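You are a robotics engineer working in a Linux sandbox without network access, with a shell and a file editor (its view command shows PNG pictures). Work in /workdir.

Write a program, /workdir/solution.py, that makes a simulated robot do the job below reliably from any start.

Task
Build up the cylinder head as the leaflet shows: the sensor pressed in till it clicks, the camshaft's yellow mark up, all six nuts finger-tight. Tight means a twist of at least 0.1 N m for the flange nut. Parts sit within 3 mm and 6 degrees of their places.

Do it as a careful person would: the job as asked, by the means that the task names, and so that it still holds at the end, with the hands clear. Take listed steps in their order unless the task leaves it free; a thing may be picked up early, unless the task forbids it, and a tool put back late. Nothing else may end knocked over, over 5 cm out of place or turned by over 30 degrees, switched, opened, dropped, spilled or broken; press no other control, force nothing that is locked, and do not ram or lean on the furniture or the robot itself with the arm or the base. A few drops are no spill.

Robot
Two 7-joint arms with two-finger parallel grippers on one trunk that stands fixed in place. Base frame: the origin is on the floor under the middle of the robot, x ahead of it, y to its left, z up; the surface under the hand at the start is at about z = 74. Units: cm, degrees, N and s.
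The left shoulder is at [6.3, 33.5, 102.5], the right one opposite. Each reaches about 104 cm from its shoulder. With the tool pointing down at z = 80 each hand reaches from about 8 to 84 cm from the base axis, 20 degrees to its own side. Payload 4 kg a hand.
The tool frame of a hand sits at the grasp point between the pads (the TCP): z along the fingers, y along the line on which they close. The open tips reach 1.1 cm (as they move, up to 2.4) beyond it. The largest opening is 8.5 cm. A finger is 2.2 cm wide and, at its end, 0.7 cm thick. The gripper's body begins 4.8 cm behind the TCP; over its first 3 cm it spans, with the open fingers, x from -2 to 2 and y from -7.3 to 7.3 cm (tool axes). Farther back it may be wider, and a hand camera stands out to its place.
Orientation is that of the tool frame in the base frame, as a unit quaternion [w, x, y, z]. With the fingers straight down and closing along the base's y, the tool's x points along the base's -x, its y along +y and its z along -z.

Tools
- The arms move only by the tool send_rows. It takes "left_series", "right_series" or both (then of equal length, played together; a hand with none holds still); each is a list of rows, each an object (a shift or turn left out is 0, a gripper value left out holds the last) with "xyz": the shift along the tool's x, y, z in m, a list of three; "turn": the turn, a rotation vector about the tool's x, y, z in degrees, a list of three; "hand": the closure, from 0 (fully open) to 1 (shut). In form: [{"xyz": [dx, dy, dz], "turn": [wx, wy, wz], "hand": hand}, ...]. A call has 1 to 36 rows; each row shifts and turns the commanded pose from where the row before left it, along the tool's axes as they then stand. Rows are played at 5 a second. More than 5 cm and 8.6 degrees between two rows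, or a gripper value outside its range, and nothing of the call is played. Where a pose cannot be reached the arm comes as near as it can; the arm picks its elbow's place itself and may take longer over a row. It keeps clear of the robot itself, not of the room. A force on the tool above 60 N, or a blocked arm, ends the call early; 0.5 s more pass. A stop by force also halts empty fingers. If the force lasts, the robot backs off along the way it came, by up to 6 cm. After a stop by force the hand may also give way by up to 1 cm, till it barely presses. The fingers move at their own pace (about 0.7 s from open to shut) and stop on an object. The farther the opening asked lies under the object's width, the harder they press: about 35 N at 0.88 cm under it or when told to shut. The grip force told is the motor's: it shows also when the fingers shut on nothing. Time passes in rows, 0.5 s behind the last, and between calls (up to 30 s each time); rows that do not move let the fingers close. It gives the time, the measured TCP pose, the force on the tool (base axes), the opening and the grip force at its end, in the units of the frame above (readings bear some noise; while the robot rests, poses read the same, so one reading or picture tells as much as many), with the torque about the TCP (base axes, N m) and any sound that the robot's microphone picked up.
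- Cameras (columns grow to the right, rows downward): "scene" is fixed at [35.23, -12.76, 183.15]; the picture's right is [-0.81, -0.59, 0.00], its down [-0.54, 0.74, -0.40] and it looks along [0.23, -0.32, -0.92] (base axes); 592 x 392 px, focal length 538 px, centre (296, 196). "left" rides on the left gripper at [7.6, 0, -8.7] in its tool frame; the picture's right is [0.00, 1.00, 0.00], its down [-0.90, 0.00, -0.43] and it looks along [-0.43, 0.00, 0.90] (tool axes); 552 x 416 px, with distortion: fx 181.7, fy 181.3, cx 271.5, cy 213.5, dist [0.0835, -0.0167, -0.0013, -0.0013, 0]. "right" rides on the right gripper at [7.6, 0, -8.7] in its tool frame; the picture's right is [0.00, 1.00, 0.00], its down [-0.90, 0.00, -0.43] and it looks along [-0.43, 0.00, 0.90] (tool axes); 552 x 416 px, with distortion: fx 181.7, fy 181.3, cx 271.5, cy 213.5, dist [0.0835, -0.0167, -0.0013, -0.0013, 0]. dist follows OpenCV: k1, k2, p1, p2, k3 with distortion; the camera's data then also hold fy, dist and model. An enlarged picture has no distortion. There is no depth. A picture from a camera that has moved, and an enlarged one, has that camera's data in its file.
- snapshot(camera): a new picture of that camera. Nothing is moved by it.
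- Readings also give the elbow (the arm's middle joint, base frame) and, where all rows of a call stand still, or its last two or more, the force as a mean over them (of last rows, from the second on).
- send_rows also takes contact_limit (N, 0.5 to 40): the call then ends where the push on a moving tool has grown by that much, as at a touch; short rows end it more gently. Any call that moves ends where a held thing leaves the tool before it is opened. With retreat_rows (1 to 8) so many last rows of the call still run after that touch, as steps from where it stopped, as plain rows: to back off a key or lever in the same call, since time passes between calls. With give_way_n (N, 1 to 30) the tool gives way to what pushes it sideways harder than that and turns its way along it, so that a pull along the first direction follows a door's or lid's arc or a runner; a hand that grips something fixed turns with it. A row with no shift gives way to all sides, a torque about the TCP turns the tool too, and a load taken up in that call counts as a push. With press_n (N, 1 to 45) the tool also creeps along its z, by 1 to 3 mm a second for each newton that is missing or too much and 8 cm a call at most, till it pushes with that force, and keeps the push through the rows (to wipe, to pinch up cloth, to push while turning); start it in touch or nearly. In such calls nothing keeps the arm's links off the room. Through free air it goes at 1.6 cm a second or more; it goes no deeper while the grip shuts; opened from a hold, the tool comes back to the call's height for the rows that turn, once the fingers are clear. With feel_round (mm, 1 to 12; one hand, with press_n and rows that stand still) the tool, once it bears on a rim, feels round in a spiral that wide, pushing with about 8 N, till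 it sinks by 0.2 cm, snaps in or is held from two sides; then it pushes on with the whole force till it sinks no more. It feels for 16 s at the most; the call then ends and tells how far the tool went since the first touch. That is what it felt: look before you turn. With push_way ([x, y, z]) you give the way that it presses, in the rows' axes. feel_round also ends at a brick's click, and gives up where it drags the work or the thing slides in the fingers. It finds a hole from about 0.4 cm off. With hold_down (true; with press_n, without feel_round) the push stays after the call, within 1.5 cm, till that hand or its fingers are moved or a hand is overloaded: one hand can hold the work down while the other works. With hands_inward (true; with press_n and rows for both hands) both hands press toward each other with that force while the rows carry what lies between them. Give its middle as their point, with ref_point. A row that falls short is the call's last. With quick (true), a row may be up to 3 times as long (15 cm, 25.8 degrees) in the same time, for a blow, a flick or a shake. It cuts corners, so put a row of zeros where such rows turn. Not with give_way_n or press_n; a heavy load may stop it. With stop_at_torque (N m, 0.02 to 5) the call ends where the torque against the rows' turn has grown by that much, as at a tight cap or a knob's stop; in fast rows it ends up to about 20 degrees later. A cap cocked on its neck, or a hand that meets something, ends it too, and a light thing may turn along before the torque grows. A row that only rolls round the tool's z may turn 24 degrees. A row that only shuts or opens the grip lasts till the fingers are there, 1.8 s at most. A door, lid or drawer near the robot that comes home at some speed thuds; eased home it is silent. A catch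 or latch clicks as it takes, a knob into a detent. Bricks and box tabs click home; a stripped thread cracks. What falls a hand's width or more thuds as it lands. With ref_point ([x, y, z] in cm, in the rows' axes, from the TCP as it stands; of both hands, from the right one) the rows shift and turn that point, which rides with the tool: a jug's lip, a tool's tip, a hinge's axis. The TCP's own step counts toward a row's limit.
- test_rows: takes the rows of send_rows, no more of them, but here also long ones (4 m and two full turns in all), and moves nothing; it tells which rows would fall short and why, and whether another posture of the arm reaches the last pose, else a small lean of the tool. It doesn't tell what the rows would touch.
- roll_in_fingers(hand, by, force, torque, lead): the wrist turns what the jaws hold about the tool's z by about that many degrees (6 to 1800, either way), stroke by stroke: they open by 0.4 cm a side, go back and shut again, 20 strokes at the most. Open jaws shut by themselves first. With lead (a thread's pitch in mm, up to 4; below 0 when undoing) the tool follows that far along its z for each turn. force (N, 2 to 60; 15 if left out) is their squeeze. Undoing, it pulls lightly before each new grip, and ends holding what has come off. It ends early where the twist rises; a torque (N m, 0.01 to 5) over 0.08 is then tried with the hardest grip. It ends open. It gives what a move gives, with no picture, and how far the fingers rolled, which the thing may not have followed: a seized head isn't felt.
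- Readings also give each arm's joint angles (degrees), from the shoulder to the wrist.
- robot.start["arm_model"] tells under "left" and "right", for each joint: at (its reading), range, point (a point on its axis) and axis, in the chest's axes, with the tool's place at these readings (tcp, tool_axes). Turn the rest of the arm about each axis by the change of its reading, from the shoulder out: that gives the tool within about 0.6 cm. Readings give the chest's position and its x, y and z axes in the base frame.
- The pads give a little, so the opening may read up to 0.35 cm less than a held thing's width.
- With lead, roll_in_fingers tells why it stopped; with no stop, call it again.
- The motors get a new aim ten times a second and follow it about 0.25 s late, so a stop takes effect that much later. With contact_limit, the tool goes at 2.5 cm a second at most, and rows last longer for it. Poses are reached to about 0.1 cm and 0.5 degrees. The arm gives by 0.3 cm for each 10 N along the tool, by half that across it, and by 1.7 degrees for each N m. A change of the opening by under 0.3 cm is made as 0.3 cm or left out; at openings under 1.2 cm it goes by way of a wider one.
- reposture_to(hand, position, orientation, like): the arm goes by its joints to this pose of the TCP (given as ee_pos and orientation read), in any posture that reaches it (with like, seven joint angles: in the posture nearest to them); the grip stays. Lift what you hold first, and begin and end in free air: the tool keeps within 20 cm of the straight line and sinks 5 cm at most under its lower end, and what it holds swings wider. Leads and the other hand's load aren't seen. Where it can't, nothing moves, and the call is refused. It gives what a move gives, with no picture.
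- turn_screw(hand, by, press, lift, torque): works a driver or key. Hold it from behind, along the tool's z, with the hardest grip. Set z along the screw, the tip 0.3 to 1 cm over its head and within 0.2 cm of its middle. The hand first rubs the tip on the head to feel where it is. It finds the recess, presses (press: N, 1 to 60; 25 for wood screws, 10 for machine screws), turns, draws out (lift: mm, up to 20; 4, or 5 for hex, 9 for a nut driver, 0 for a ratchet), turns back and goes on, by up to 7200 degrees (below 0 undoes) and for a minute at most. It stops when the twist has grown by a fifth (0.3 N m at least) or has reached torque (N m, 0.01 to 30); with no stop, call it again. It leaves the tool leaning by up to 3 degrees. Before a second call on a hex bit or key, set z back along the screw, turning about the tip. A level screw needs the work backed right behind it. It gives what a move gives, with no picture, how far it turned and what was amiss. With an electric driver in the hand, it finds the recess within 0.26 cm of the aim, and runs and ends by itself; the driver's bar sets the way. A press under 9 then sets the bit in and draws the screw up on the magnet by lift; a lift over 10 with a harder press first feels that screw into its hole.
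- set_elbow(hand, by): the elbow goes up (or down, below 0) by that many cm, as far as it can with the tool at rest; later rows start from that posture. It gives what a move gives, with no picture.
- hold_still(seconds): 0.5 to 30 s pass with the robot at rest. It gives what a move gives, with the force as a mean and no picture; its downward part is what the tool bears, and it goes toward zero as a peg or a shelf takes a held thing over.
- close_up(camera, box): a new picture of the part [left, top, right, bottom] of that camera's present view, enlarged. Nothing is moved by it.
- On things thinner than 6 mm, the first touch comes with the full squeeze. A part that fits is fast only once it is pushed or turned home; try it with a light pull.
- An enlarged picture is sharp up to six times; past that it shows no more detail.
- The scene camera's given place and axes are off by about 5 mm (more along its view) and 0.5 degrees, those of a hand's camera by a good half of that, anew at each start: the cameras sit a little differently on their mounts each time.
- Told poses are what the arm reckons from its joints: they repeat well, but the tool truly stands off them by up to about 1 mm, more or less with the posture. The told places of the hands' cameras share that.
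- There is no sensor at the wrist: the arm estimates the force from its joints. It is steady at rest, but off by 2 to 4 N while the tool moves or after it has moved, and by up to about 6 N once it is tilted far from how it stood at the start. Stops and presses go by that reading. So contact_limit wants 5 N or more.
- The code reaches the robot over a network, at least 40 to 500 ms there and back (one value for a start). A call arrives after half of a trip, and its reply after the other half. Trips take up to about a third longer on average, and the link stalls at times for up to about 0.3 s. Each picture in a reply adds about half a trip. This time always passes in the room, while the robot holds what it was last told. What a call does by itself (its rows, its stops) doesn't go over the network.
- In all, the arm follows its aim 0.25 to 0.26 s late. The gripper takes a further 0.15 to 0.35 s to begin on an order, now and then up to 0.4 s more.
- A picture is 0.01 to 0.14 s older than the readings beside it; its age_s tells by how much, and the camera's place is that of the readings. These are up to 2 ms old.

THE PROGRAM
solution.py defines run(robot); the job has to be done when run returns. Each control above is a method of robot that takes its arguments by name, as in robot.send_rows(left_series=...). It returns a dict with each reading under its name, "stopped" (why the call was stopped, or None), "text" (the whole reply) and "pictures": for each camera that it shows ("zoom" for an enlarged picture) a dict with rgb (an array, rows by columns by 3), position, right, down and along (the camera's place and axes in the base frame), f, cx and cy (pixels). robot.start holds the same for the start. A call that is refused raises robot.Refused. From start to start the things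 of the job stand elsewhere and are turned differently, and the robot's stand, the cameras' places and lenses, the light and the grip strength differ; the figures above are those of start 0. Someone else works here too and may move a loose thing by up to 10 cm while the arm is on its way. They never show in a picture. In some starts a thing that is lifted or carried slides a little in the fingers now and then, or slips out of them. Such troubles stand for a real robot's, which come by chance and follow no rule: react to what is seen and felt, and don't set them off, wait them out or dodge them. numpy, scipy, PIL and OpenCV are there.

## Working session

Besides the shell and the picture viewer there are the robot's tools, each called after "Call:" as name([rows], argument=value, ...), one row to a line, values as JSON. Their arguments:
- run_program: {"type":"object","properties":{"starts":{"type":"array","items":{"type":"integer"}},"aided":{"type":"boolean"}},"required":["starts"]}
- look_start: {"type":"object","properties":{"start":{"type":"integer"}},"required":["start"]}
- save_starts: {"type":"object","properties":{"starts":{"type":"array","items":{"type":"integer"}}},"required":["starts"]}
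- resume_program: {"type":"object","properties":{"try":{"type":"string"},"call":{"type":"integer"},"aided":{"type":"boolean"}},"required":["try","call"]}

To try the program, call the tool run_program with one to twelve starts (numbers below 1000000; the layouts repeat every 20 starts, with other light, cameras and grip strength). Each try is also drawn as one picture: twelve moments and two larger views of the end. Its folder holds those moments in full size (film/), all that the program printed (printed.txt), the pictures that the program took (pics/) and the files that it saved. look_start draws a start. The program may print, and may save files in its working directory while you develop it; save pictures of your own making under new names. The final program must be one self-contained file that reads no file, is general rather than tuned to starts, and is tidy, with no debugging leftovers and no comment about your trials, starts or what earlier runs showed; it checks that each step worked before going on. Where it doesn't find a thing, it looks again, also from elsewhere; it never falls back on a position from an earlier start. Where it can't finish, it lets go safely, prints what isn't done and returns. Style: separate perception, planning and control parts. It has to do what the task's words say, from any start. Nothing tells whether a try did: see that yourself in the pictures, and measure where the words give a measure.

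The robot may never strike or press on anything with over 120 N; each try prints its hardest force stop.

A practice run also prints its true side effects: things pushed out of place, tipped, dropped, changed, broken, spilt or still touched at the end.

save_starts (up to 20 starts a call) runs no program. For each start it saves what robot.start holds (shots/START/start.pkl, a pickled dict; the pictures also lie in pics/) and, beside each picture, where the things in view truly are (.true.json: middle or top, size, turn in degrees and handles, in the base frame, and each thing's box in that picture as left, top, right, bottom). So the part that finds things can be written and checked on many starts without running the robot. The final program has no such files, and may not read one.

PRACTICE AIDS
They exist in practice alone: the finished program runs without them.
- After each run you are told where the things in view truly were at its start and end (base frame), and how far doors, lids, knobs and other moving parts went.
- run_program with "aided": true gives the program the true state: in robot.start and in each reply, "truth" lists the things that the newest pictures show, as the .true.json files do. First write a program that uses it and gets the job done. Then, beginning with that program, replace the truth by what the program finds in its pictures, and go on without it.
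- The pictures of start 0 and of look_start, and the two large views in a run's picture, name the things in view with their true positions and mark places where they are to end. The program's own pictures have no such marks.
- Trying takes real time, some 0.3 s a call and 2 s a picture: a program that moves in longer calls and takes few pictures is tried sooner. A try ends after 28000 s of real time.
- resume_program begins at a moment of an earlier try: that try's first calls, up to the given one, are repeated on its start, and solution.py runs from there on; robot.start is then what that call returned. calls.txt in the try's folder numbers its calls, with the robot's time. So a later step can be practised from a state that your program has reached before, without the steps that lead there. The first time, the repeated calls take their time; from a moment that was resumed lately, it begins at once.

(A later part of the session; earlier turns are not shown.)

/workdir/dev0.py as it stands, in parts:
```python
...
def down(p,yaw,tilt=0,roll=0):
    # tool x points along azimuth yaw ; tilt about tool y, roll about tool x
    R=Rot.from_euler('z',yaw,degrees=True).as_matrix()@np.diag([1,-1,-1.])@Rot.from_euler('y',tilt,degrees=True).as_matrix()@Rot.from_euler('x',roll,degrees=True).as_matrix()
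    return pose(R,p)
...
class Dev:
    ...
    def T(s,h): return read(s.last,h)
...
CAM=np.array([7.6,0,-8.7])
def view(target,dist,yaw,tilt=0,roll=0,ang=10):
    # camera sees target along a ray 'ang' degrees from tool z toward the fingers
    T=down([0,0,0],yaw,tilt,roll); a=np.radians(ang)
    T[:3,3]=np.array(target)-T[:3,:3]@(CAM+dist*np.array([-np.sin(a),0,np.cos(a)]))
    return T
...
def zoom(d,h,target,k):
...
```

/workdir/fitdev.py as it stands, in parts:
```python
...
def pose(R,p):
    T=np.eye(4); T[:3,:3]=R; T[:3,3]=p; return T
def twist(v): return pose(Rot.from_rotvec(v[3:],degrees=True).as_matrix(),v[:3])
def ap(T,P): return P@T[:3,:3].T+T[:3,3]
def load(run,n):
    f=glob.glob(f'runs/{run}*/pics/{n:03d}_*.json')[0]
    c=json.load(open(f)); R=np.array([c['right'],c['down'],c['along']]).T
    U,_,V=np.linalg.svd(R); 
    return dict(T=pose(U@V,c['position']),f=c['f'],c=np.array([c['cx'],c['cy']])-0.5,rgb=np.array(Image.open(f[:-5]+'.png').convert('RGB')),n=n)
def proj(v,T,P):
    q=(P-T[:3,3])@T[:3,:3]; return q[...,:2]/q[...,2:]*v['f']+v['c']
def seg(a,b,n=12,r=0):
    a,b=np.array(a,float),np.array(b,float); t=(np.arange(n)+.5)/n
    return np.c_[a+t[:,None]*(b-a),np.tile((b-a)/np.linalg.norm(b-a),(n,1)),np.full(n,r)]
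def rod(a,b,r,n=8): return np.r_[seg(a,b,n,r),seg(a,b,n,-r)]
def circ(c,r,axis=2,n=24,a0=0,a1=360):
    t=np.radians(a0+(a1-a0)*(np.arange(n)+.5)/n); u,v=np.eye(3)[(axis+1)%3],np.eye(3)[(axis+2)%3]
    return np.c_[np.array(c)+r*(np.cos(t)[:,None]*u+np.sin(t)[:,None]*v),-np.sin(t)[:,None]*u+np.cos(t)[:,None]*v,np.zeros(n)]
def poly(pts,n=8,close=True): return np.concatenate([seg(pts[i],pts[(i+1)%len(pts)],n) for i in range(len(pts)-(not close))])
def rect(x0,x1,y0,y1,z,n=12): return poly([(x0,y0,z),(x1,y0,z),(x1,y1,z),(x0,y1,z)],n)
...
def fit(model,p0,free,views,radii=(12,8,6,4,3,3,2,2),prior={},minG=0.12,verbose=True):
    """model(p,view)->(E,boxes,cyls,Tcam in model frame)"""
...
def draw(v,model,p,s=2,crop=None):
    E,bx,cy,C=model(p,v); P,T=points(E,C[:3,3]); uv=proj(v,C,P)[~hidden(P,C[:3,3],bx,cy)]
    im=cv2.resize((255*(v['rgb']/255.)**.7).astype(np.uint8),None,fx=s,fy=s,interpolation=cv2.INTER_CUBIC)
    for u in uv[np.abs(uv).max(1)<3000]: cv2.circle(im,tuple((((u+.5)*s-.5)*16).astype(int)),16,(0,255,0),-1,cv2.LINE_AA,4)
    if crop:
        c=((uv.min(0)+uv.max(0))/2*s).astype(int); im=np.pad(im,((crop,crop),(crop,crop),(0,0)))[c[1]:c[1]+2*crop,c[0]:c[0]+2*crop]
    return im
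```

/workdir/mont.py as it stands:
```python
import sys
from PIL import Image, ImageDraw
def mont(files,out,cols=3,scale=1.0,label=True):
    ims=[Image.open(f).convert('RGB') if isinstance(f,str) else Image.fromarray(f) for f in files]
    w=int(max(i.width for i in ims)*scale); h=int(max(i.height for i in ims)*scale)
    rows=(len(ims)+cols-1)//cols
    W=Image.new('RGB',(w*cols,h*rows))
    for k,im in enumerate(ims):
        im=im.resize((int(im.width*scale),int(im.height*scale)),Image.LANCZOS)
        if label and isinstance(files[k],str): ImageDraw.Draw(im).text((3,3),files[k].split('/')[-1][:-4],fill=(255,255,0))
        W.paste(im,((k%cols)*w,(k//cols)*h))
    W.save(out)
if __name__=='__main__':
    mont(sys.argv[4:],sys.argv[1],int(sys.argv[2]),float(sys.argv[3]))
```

View /workdir/v/a.png

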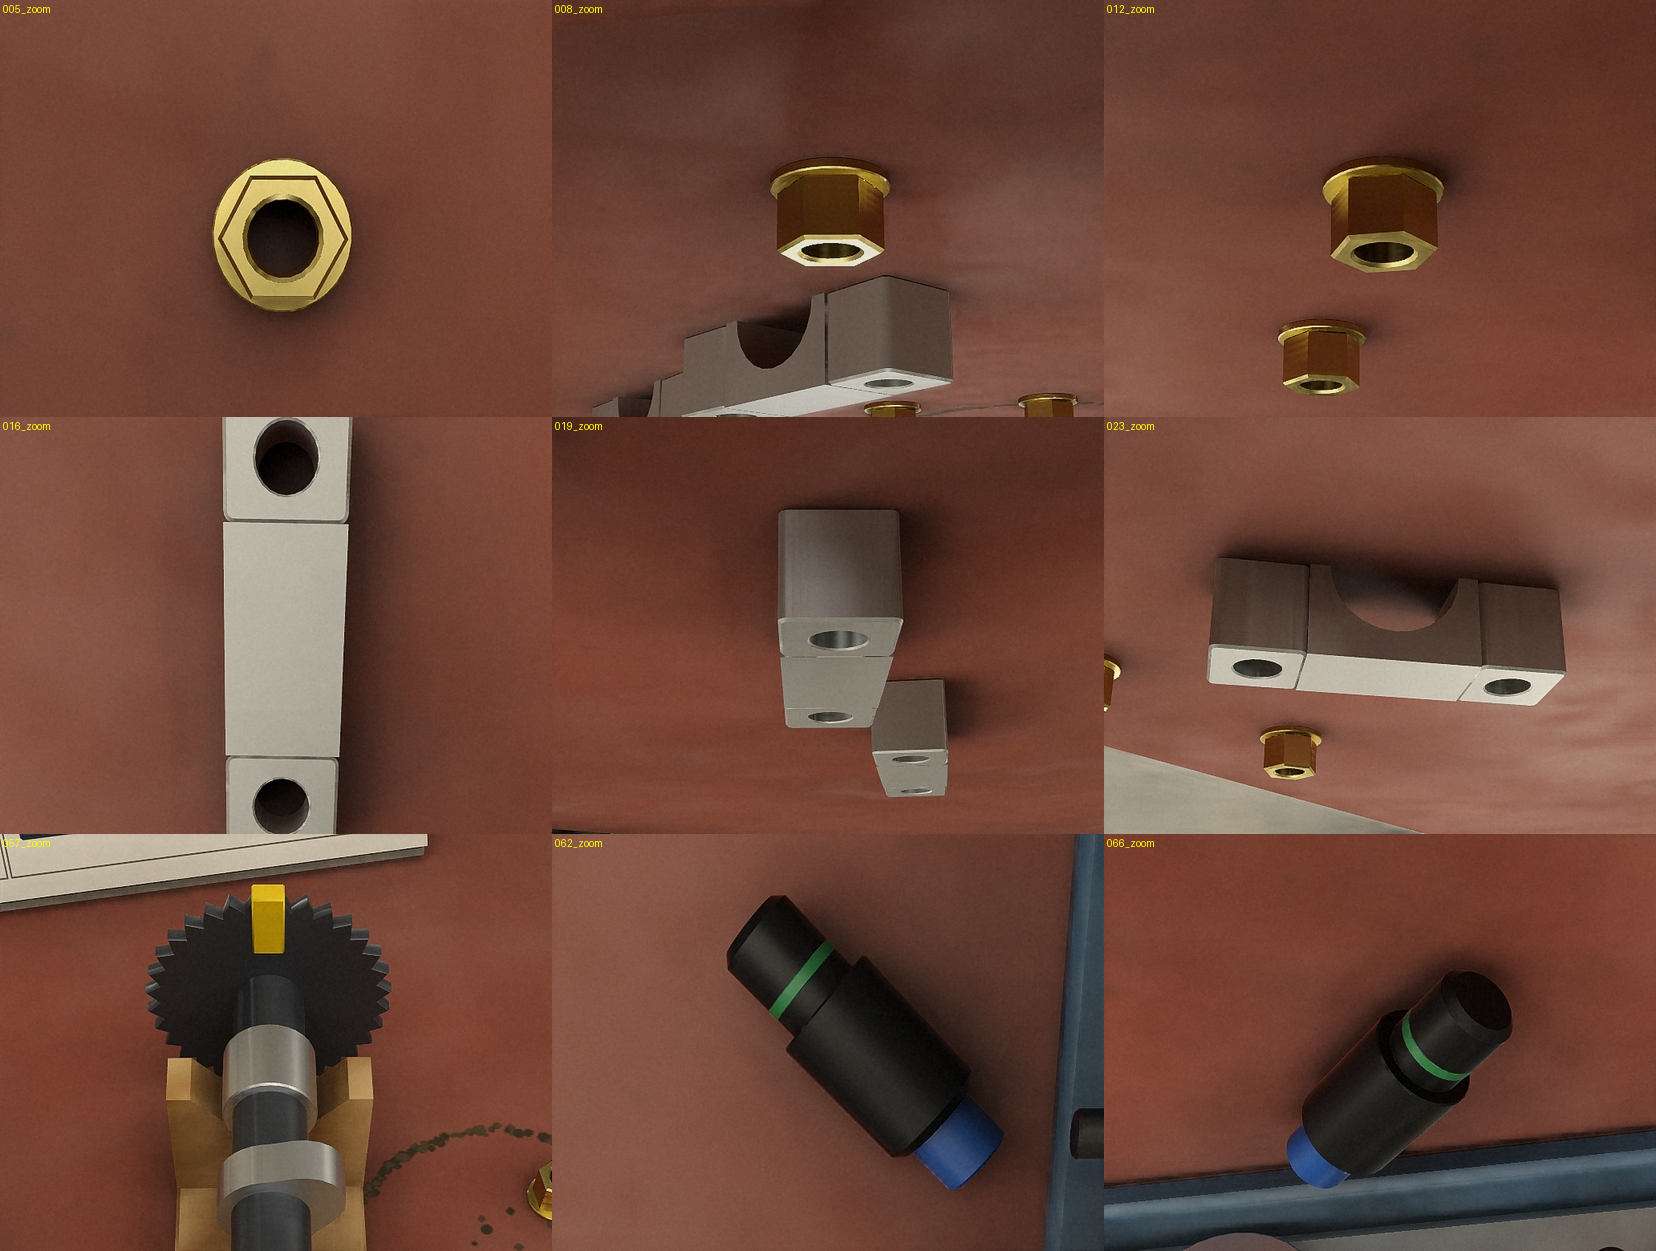

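View /workdir/v/b.png

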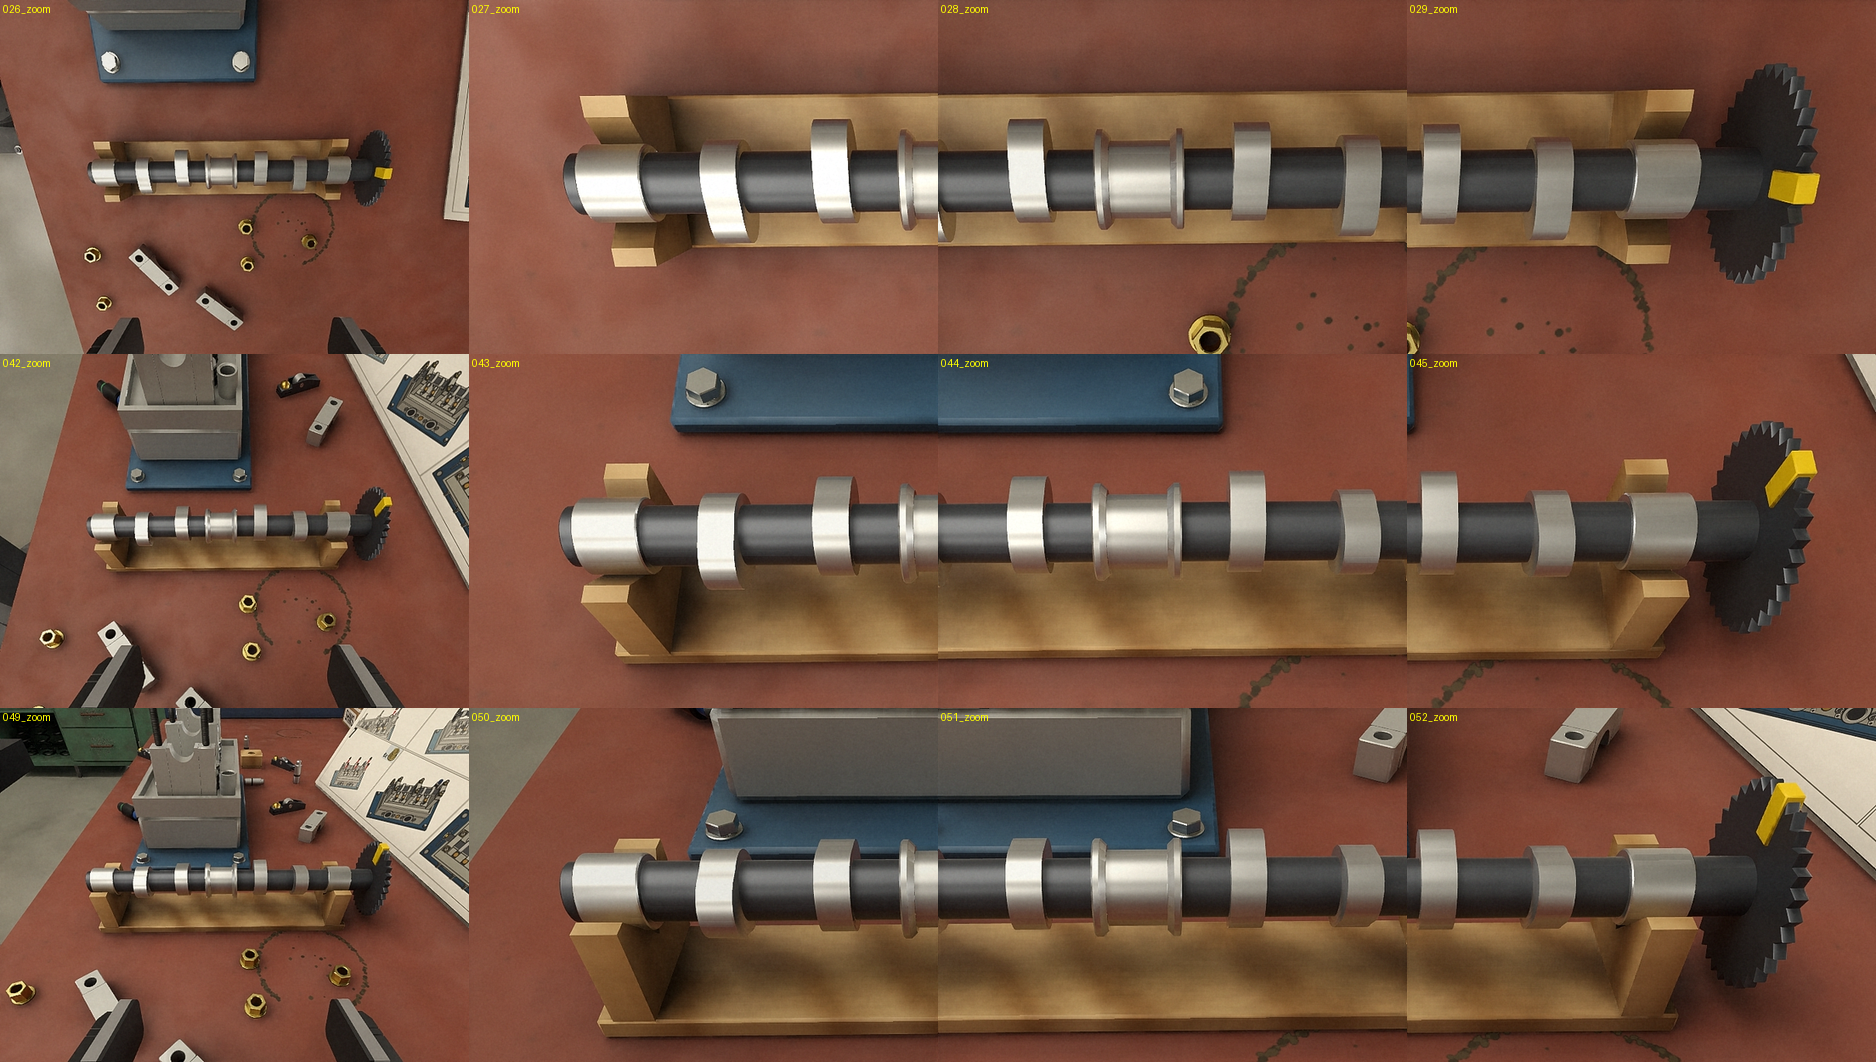

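View /workdir/v/c.png

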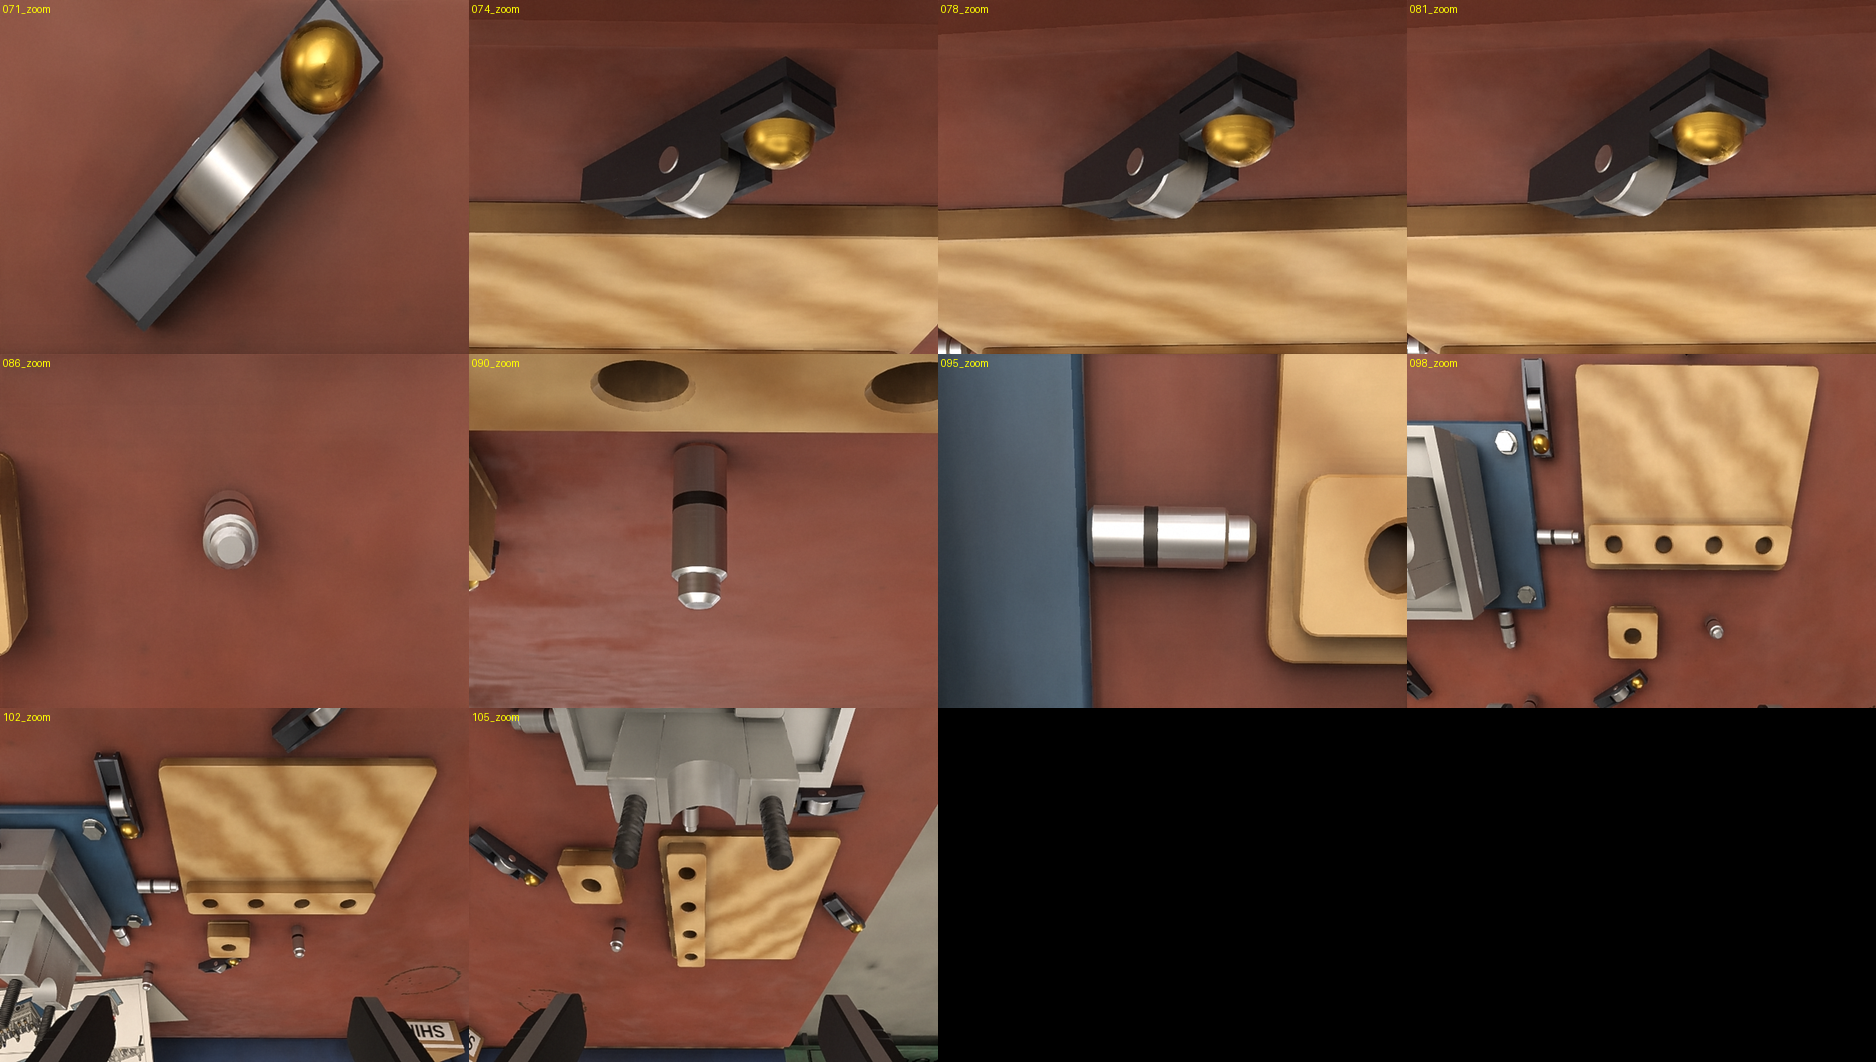

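```bash
cd /workdir; cat > fitparts.py <<'E'
from fitdev import *
from mont import mont
import sys
eR=np.array([-0.015,-0.072,-0.407,-0.026,0.172,0.167])
def mk(shape,e):
    def model(p,v):
        g=type('P',(),p); E,bx,cy=shape(g)
        H=twist(np.array([g.x,g.y,g.z,0,0,g.yaw]))@twist(np.array([0,0,0,p.get('roll',0),p.get('pitch',0),0]))
        C=np.linalg.inv(H)@v['T']@twist(e); C[:3,3]+=[p.get(f"g{v['g']}_{i}",0) for i in range(3)]
        return np.concatenate(E),bx,cy,C
    return model
def nut(g):
    hx=lambda z:[(g.af/3**.5*np.cos(a),g.af/3**.5*np.sin(a),z) for a in np.radians(np.arange(6)*60)]
    E=[circ((0,0,0),g.fr),circ((0,0,g.ft),g.fr,n=40),poly(hx(g.h)),circ((0,0,g.h),g.cr),circ((0,0,g.h-g.cd),g.hr),poly(hx(g.fb))]+[seg(a,b) for a,b in zip(hx(g.fb),hx(g.h))]
    return E,[],[((0,0),g.fr,0,g.ft,2),((0,0),g.af/2,0,g.h-g.cd,2)]
def cap(g):
    E=[rect(-g.w,g.w,-g.l,g.l,g.h),rect(-g.w,g.w,-g.l,g.l,0)]+[circ((0,s*g.hy,g.h),g.hr) for s in(-1,1)]+[seg((a*g.w,b*g.l,0),(a*g.w,b*g.l,g.h)) for a in(-1,1) for b in(-1,1)]+[circ((s*g.w,0,0),g.sad,0,16,10,170) for s in(-1,1)]
    return E,[((-g.w,-g.l,0),(g.w,g.l,g.h))],[]
def lathe(secs,ax):
    E=[];cy=[]
    u=np.eye(3)[ax]
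    for a,b,r in secs: E+=[rod(u*a,u*b,r),circ(u*a,r,ax),circ(u*b,r,ax)]; cy+=[((0,0),r,a,b,ax)]
    return E,[],cy
def sensor(g):
    E,b,c=lathe([(-g.n,0,g.nr),(0,g.b,g.br),(g.b,g.c,g.cr)],0); return E+[circ((-g.o1,0,0),g.nr,0),circ((-g.o2,0,0),g.nr,0),circ((-g.n2,0,0),g.nr2,0)],b,c
def adjuster(g):
    E,b,c=lathe([(g.a0,g.b,g.br),(g.b,g.t,g.tr)],2); return E+[circ((0,0,g.o1),g.br),circ((0,0,g.o2),g.br),circ((0,0,g.h),g.hr)],b,c
def cams(g):
    E,b,c=lathe([(g.s0,g.s1,g.sr),(-10.5-g.jw,-10.5+g.jw,g.jr),(10.5-g.jw,10.5+g.jw,g.jr),(-g.c0,g.c0,g.jr),(g.c1,g.c2,g.cr),(-g.c2,-g.c1,g.cr),(g.k0,g.k1,g.kr)]+[(x-g.lw,x+g.lw,g.lr) for x in(-7,-3.5,3.5,7)],0)
    E+=[rod((x+1,0,0),(x+2.5,0,0),g.sr) for x in(-10.5,-7,3.5,7)]
    E+=[rect(g.m0,g.m1,-g.mw,g.mw,g.mz1),rect(g.m0,g.m1,-g.mw,g.mw,g.mz0)]+[seg((x,y,g.mz0),(x,y,g.mz1)) for x in(g.m0,g.m1) for y in(-g.mw,g.mw)]
    return E,[((g.m0,-g.mw,g.mz0),(g.m1,g.mw,g.mz1))],c
def go(shape,p0,groups,e=eR,fixed=(),pose=('x','y','z','yaw'),radii=(14,10,8,6,4,3,3,2,2)):
    V=[]
    for gi,ns in enumerate(groups):
        for n in ns: v=load('006',n); v['g']=gi; V.append(v)
        for i in range(3): p0[f'g{gi}_{i}']=0
    G=[k for k in p0 if k[0]=='g' and '_' in k]; m=mk(shape,e)
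    p,s=fit(m,p0,list(pose)+G,V,(25,20,14,10),prior={k:.05 for k in G},verbose=False)
    p,s=fit(m,p,[k for k in p if k not in fixed],V,radii,prior={k:(.01 if k in G else .1) for k in p if k not in('yaw','roll','pitch')},verbose=False)
    print(shape.__name__,{k:round(float(x),3) for k,x in p.items() if k not in G})
    return [draw(v,m,p,1) for v in V]
if __name__=='__main__':
    I=[]
    I+=go(nut,dict(x=54.1,y=-31.7,z=74,yaw=-160,af=1.3,fr=.85,ft=.13,fb=.22,h=1.1,cr=.47,cd=.05,hr=.41),[[5],[8],[12]])[:2]
    I+=go(cap,dict(x=61.6,y=-33.5,z=74,yaw=-141,w=.9,l=3.3,h=1.8,hy=2.4,hr=.45,sad=1.22),[[16],[19],[23]])[2:]
    I+=go(sensor,dict(x=54.95,y=1.0,z=74.9,yaw=-46,n=1.85,n2=2.0,nr2=.55,nr=.68,b=2.6,br=.9,c=3.6,cr=.65,o1=.5,o2=.75),[[62],[66]])
    I+=go(cams,dict(x=69.8,y=-22.1,z=78.1,yaw=-180,roll=0,s0=-14.2,s1=11.9,sr=1.0,jw=1.1,jr=1.2,c0=1.0,c1=1.15,c2=1.35,cr=1.55,k0=-14.6,k1=-14.2,kr=3.2,lw=.6,lr=1.35,m0=-14.7,m1=-14.1,mw=.4,mz0=1.6,mz1=3.3),[[27,28,29],[43,44,45],[50,51,52],[57]],pose=('x','y','z','yaw','roll'))[4:8]
    mont(I,'v/a.png',3)
E
python fitparts.py
cat > solution.py <<'E'
import sys; sys.path.insert(0,'/workdir')
from dev0 import *
def run(robot):
    d=Dev(robot)
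    P=np.array([48,10,104.])
    c=P+[0,0,9]
    # right camera looks along +y at the left gripper
    B=view(c,42,-90,-65,0,25); print(B[:3,3])
    d.go('right',down([48,-28,110],0,0,0)); 
    B=down([0,0,0],0,0,90); B[:3,3]=c-B[:3,:3]@(CAM+[0,0,42]); print(B)
    d.go('right',B);d.go('right',B)
    for yaw,hs in((90,(0,.3,.6,.85,1)),(0,(0,)),(180,(0,1))):
        d.go('left',down(P,yaw));d.go('left',down(P,yaw))
        for h in hs:
            d.last=robot.send_rows(left_series=[{'hand':h}]); print(yaw,h,d.T('left'),d.last['left_width'])
            zoom(d,'right',c,2.2); zoom(d,'right',P+[0,0,3.5],4.5)
E
```

```text
nut {'x': 54.152, 'y': -31.748, 'z': 73.958, 'yaw': -160.383, 'af': 1.307, 'fr': 0.847, 'ft': 0.135, 'fb': 0.189, 'h': 1.057, 'cr': 0.411, 'cd': 0.0, 'hr': 0.411}
cap {'x': 61.665, 'y': -33.507, 'z': 74.049, 'yaw': -141.036, 'w': 0.899, 'l': 3.303, 'h': 1.747, 'hy': 2.396, 'hr': 0.441, 'sad': 1.167}
sensor {'x': 54.791, 'y': 1.016, 'z': 75.008, 'yaw': -43.0, 'n': 1.884, 'n2': 2.034, 'nr2': 0.565, 'nr': 0.696, 'b': 2.612, 'br': 0.942, 'c': 3.576, 'cr': 0.644, 'o1': 0.561, 'o2': 0.749}
cams {'x': 70.032, 'y': -21.896, 'z': 77.951, 'yaw': -179.675, 'roll': 0.085, 's0': -14.2, 's1': 12.037, 'sr': 0.946, 'jw': 1.041, 'jr': 1.21, 'c0': 0.967, 'c1': 1.178, 'c2': 1.388, 'cr': 1.562, 'k0': -14.681, 'k1': -13.943, 'kr': 3.311, 'lw': 0.529, 'lr': 1.311, 'm0': -14.638, 'm1': -14.092, 'mw': 0.413, 'mz0': 1.6, 'mz1': 3.348}
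```

View /workdir/v/a.png

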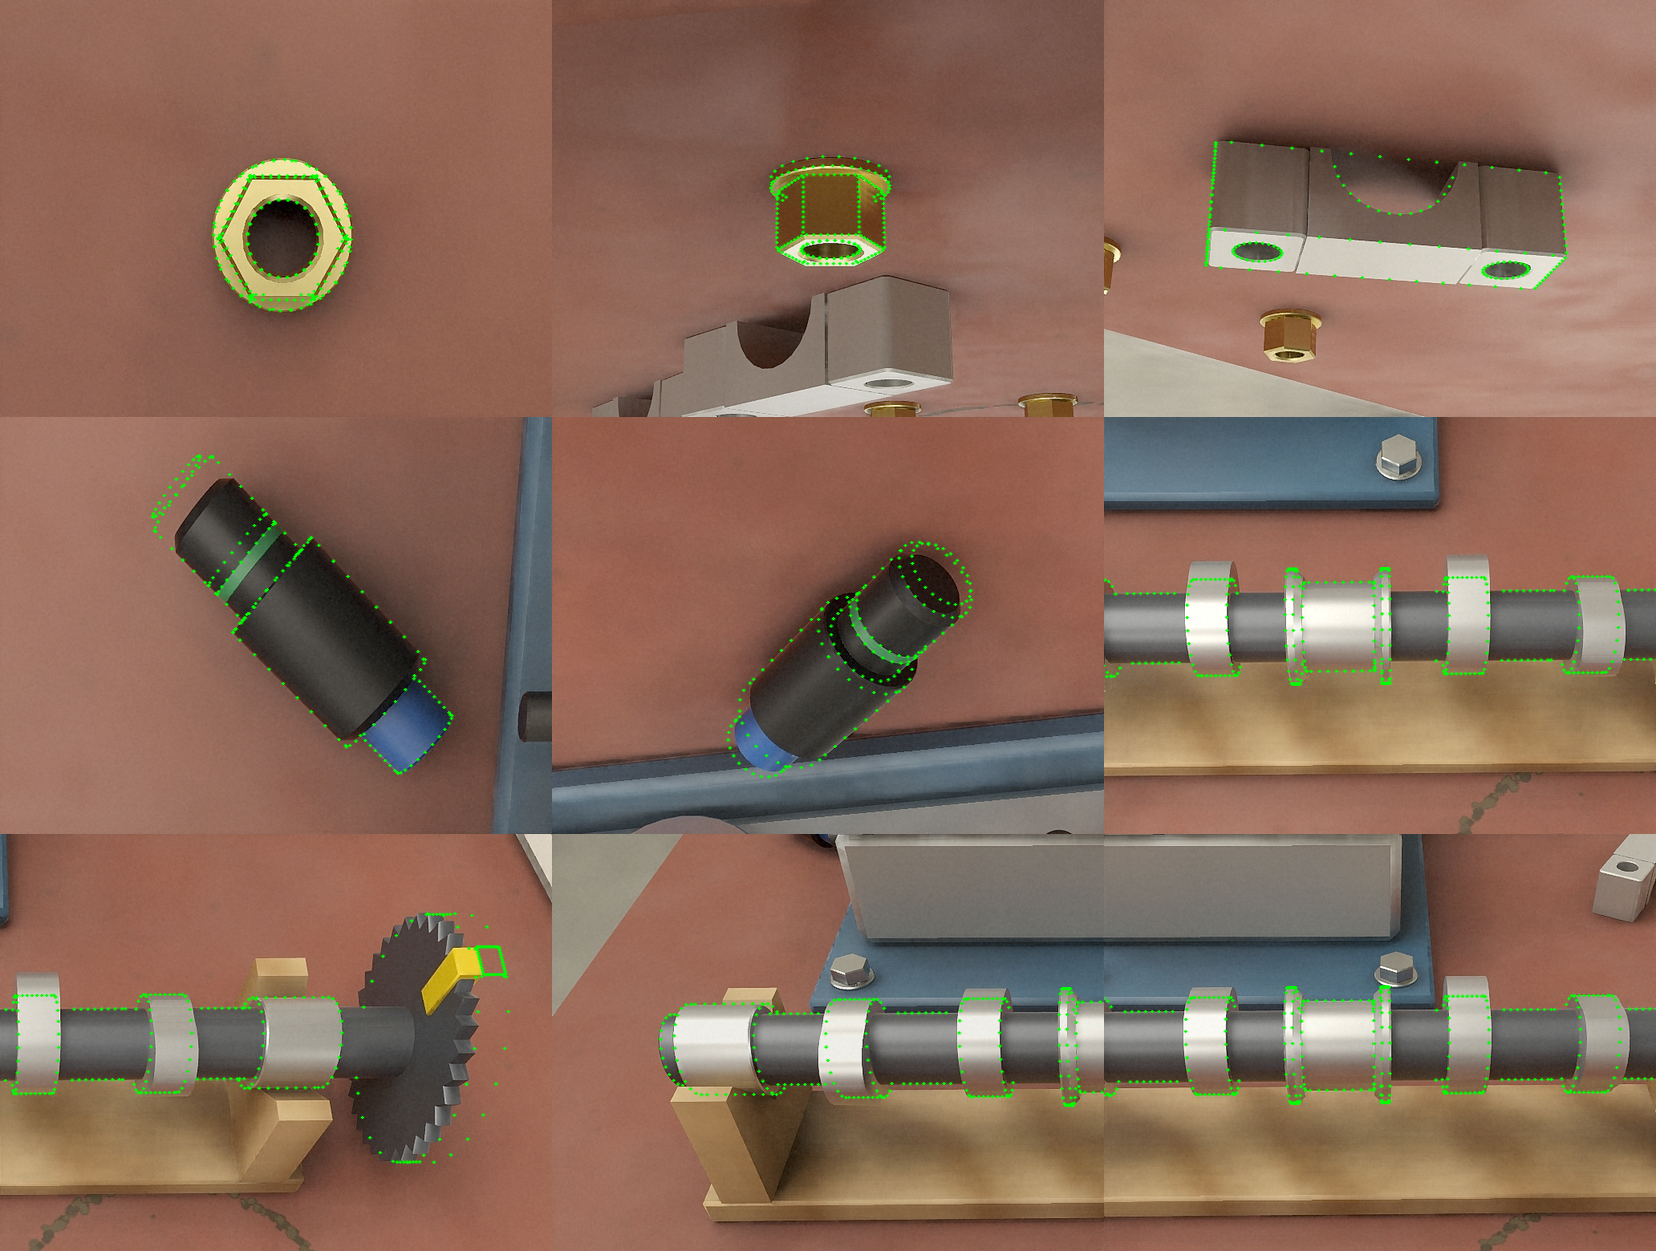

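Call:
run_program(starts=[3])

```text
start 3: the program ran to its end; ended at 24 s after 33 calls; force stops 0; side effects: none; picture: runs/007_start3/film.png
truly, at the start (base frame, cm): lash adjuster middle [74.5, 32.8, 75.8], turned 91.0 degrees; roller follower middle [81.9, 24.2, 74.9], turned -144.0 degrees; lash adjuster middle [75.2, 13.8, 74.6], turned 91.0 degrees; roller follower middle [58.1, 18.6, 74.9], turned 91.0 degrees; lash adjuster middle [66.9, 19.3, 74.6], turned 179.0 degrees; roller follower middle [52.2, 30.8, 74.9], turned -134.0 degrees; lash adjuster middle [83.2, 15.0, 75.8], turned 33.0 degrees; roller follower middle [80.0, 2.8, 74.9], turned -66.0 degrees; camshaft middle [71.2, -22.1, 78.1], turned -180.0 degrees; bearing cap middle [82.5, -4.5, 74.9], turned 150.0 degrees; bearing cap middle [69.2, -39.1, 74.9], turned -133.0 degrees; bearing cap middle [61.6, -33.5, 74.9], turned -141.0 degrees; flange nut middle [72.7, -33.0, 74.6], turned -131.0 degrees; flange nut middle [60.4, -50.9, 74.6], turned -72.0 degrees; flange nut middle [72.5, -28.4, 74.6], turned 113.0 degrees; flange nut middle [54.1, -31.7, 74.6], turned -160.0 degrees
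truly, at the end (base frame, cm): lash adjuster middle [74.5, 32.8, 75.8], turned 91.0 degrees; roller follower middle [81.9, 24.2, 74.9], turned -144.0 degrees; lash adjuster middle [75.2, 13.8, 74.6], turned 91.0 degrees; roller follower middle [58.1, 18.6, 74.9], turned 91.0 degrees; lash adjuster middle [66.9, 19.3, 74.6], turned 179.0 degrees; roller follower middle [52.2, 30.8, 74.9], turned -134.0 degrees; lash adjuster middle [83.2, 15.0, 75.8], turned 33.0 degrees; roller follower middle [80.0, 2.8, 74.9], turned -66.0 degrees; camshaft middle [71.2, -22.1, 78.1], turned -180.0 degrees; bearing cap middle [82.5, -4.5, 74.9], turned 150.0 degrees; bearing cap middle [69.2, -39.1, 74.9], turned -133.0 degrees; bearing cap middle [61.6, -33.5, 74.9], turned -141.0 degrees; flange nut middle [72.7, -33.0, 74.6], turned -131.0 degrees; flange nut middle [60.4, -50.9, 74.6], turned -72.0 degrees; flange nut middle [72.5, -28.4, 74.6], turned 113.0 degrees; flange nut middle [54.1, -31.7, 74.6], turned -160.0 degrees
 0.00000000e+00  1.00000000e+00]] 8.53
90 0.3 [[-2.13717198e-01  9.76894330e-01  1.55804518e-03  4.72500000e+01]
 [ 9.76894330e-01  2.13719198e-01 -1.25403637e-03  1.08500000e+01]
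 [-1.55804518e-03  1.25403637e-03 -9.99998000e-01  1.04270000e+02]
 [ 0.00000000e+00  0.00000000e+00  0.00000000e+00  1.00000000e+00]] 5.93
90 0.6 [[-2.13717198e-01  9.76894330e-01  1.55804518e-03  4.72500000e+01]
 [ 9.76894330e-01  2.13719198e-01 -1.25403637e-03  1.08500000e+01]
 [-1.55804518e-03  1.25403637e-03 -9.99998000e-01  1.04280000e+02]
 [ 0.00000000e+00  0.00000000e+00  0.00000000e+00  1.00000000e+00]] 3.43
90 0.85 [[-2.13717198e-01  9.76894330e-01  1.55804518e-03  4.72500000e+01]
 [ 9.76894330e-01  2.13719198e-01 -1.25403637e-03  1.08500000e+01]
 [-1.55804518e-03  1.25403637e-03 -9.99998000e-01  1.04270000e+02]
 [ 0.00000000e+00  0.00000000e+00  0.00000000e+00  1.00000000e+00]] 1.25
90 1 [[-2.13717198e-01  9.76894330e-01  1.55804518e-03  4.72500000e+01]
 [ 9.76894330e-01  2.13719198e-01 -1.25403637e-03  1.08500000e+01]
 [-1.55804518e-03  1.25403637e-03 -9.99998000e-01  1.04270000e+02]
 [ 0.00000000e+00  0.00000000e+00  0.00000000e+00  1.00000000e+00]] 0.0
go left real 0.5 t 15.5 err [-0.86  0.72  0.17] [  0.13   0.13 101.93] None [-5.7, 66.0, -114.8, 77.8, 69.1, 117.4, 175.4] [-0.7, -0.6, 0.4] 0.0
go left real 0.4 t 16.2 err [-0.96  0.75  0.17] [  0.52  -0.26 101.44] None [-5.8, 65.9, -115.0, 78.6, 69.2, 117.2, 175.5] [0.5, -1.1, 1.2] 0.0
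0 0 [[-1.98417660e-01  9.80078717e-01  8.72587606e-03  4.70400000e+01]
 [ 9.80110724e-01  1.98441665e-01 -1.96842321e-03  1.07500000e+01]
 [-3.66078707e-03  8.16175478e-03 -9.99959991e-01  1.04170000e+02]
 [ 0.00000000e+00  0.00000000e+00  0.00000000e+00  1.00000000e+00]] 8.48
go left real 1.2 t 20.8 err [ 0.02  0.02 -0.05] [0.   0.   0.11] None [-9.0, 48.5, -86.1, 75.6, 48.8, 96.6, 112.4] [0.7, -1.1, 0.7] 8.48
go left real 0.4 t 21.6 err [ 0.04  0.04 -0.04] [-0.11  0.   -0.11] None [-9.1, 48.6, -86.2, 75.6, 48.9, 96.6, 112.5] [0.6, -0.8, 0.7] 8.48
180 0 [[-9.999980e-01  1.999996e-03 -1.999996e-06  4.804000e+01]
 [ 1.999996e-03  9.999960e-01 -1.999996e-03  1.004000e+01]
 [-1.999996e-06 -1.999996e-03 -9.999980e-01  1.039500e+02]
 [ 0.000000e+00  0.000000e+00  0.000000e+00  1.000000e+00]] 8.48
180 1 [[-9.999980e-01  1.999996e-03 -1.999996e-06  4.804000e+01]
 [ 1.999996e-03  9.999960e-01 -1.999996e-03  1.005000e+01]
 [-1.999996e-06 -1.999996e-03 -9.999980e-01  1.040400e+02]
 [ 0.000000e+00  0.000000e+00  0.000000e+00  1.000000e+00]] 0.0
```

```bash
cd /workdir; cat > grid.py <<'E'
from fitdev import *
from mont import mont
import re
eR=np.array([-0.015,-0.072,-0.407,-0.026,0.172,0.167])
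def rect_view(v,T,ax,u0,u1,z0,z1,s,off=0):
    U,Z=np.meshgrid(np.arange(u0,u1,1/s),np.arange(z0,z1,1/s)); P=np.zeros(U.shape+(3,)); P[...,ax]=U; P[...,2]=Z; P[...,1-ax]=off
    m=proj(v,v['T']@twist(eR),ap(T,P)).astype(np.float32)
    im=cv2.remap((255*(v['rgb']/255.)**.5).astype(np.uint8),m,None,cv2.INTER_CUBIC)
    ov=im.copy()
    for u in range(int(np.ceil(u0)),int(u1)+1):
        cv2.line(ov,(int((u-u0)*s),0),(int((u-u0)*s),im.shape[0]),(255,0,0) if u%5==0 else (0,255,255),1)
    for z in range(int(np.ceil(z0)),int(z1)+1):
        cv2.line(ov,(0,int((z-z0)*s)),(im.shape[1],int((z-z0)*s)),(255,0,0) if z%5==0 else (0,255,255),1)
    return cv2.addWeighted(im,.7,ov,.3,0)
if __name__=='__main__':
    ns=sorted(int(f.split('/')[-1][:3]) for f in glob.glob('runs/007*/pics/*zoom.png')); print(ns)
    V=[load('007',n) for n in ns]
    T1=pose(np.array([[-.2137,.9769,.0016],[.9769,.2137,-.0013],[-.0016,.0013,-1]]),[47.25,10.85,104.27])
    T2=pose(np.diag([-1,1,-1.]),[48.04,10.04,103.95])
    mont([rect_view(V[i],T1,1,-8,8,-11,3.5,38,0) for i in (1,3,5,7,9)]+[rect_view(V[15],T2,0,-8,8,-11,3.5,38,-1)],'v/a.png',3)
    mont([rect_view(V[14],T2,0,-12,13,-32,3.5,24,0),rect_view(V[0],T1,1,-12,13,-32,3.5,24,0)],'v/b.png',3)
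E
python grid.py
```

```text
[8, 9, 11, 12, 14, 15, 18, 19, 21, 22, 27, 28, 32, 33, 36, 37]
```

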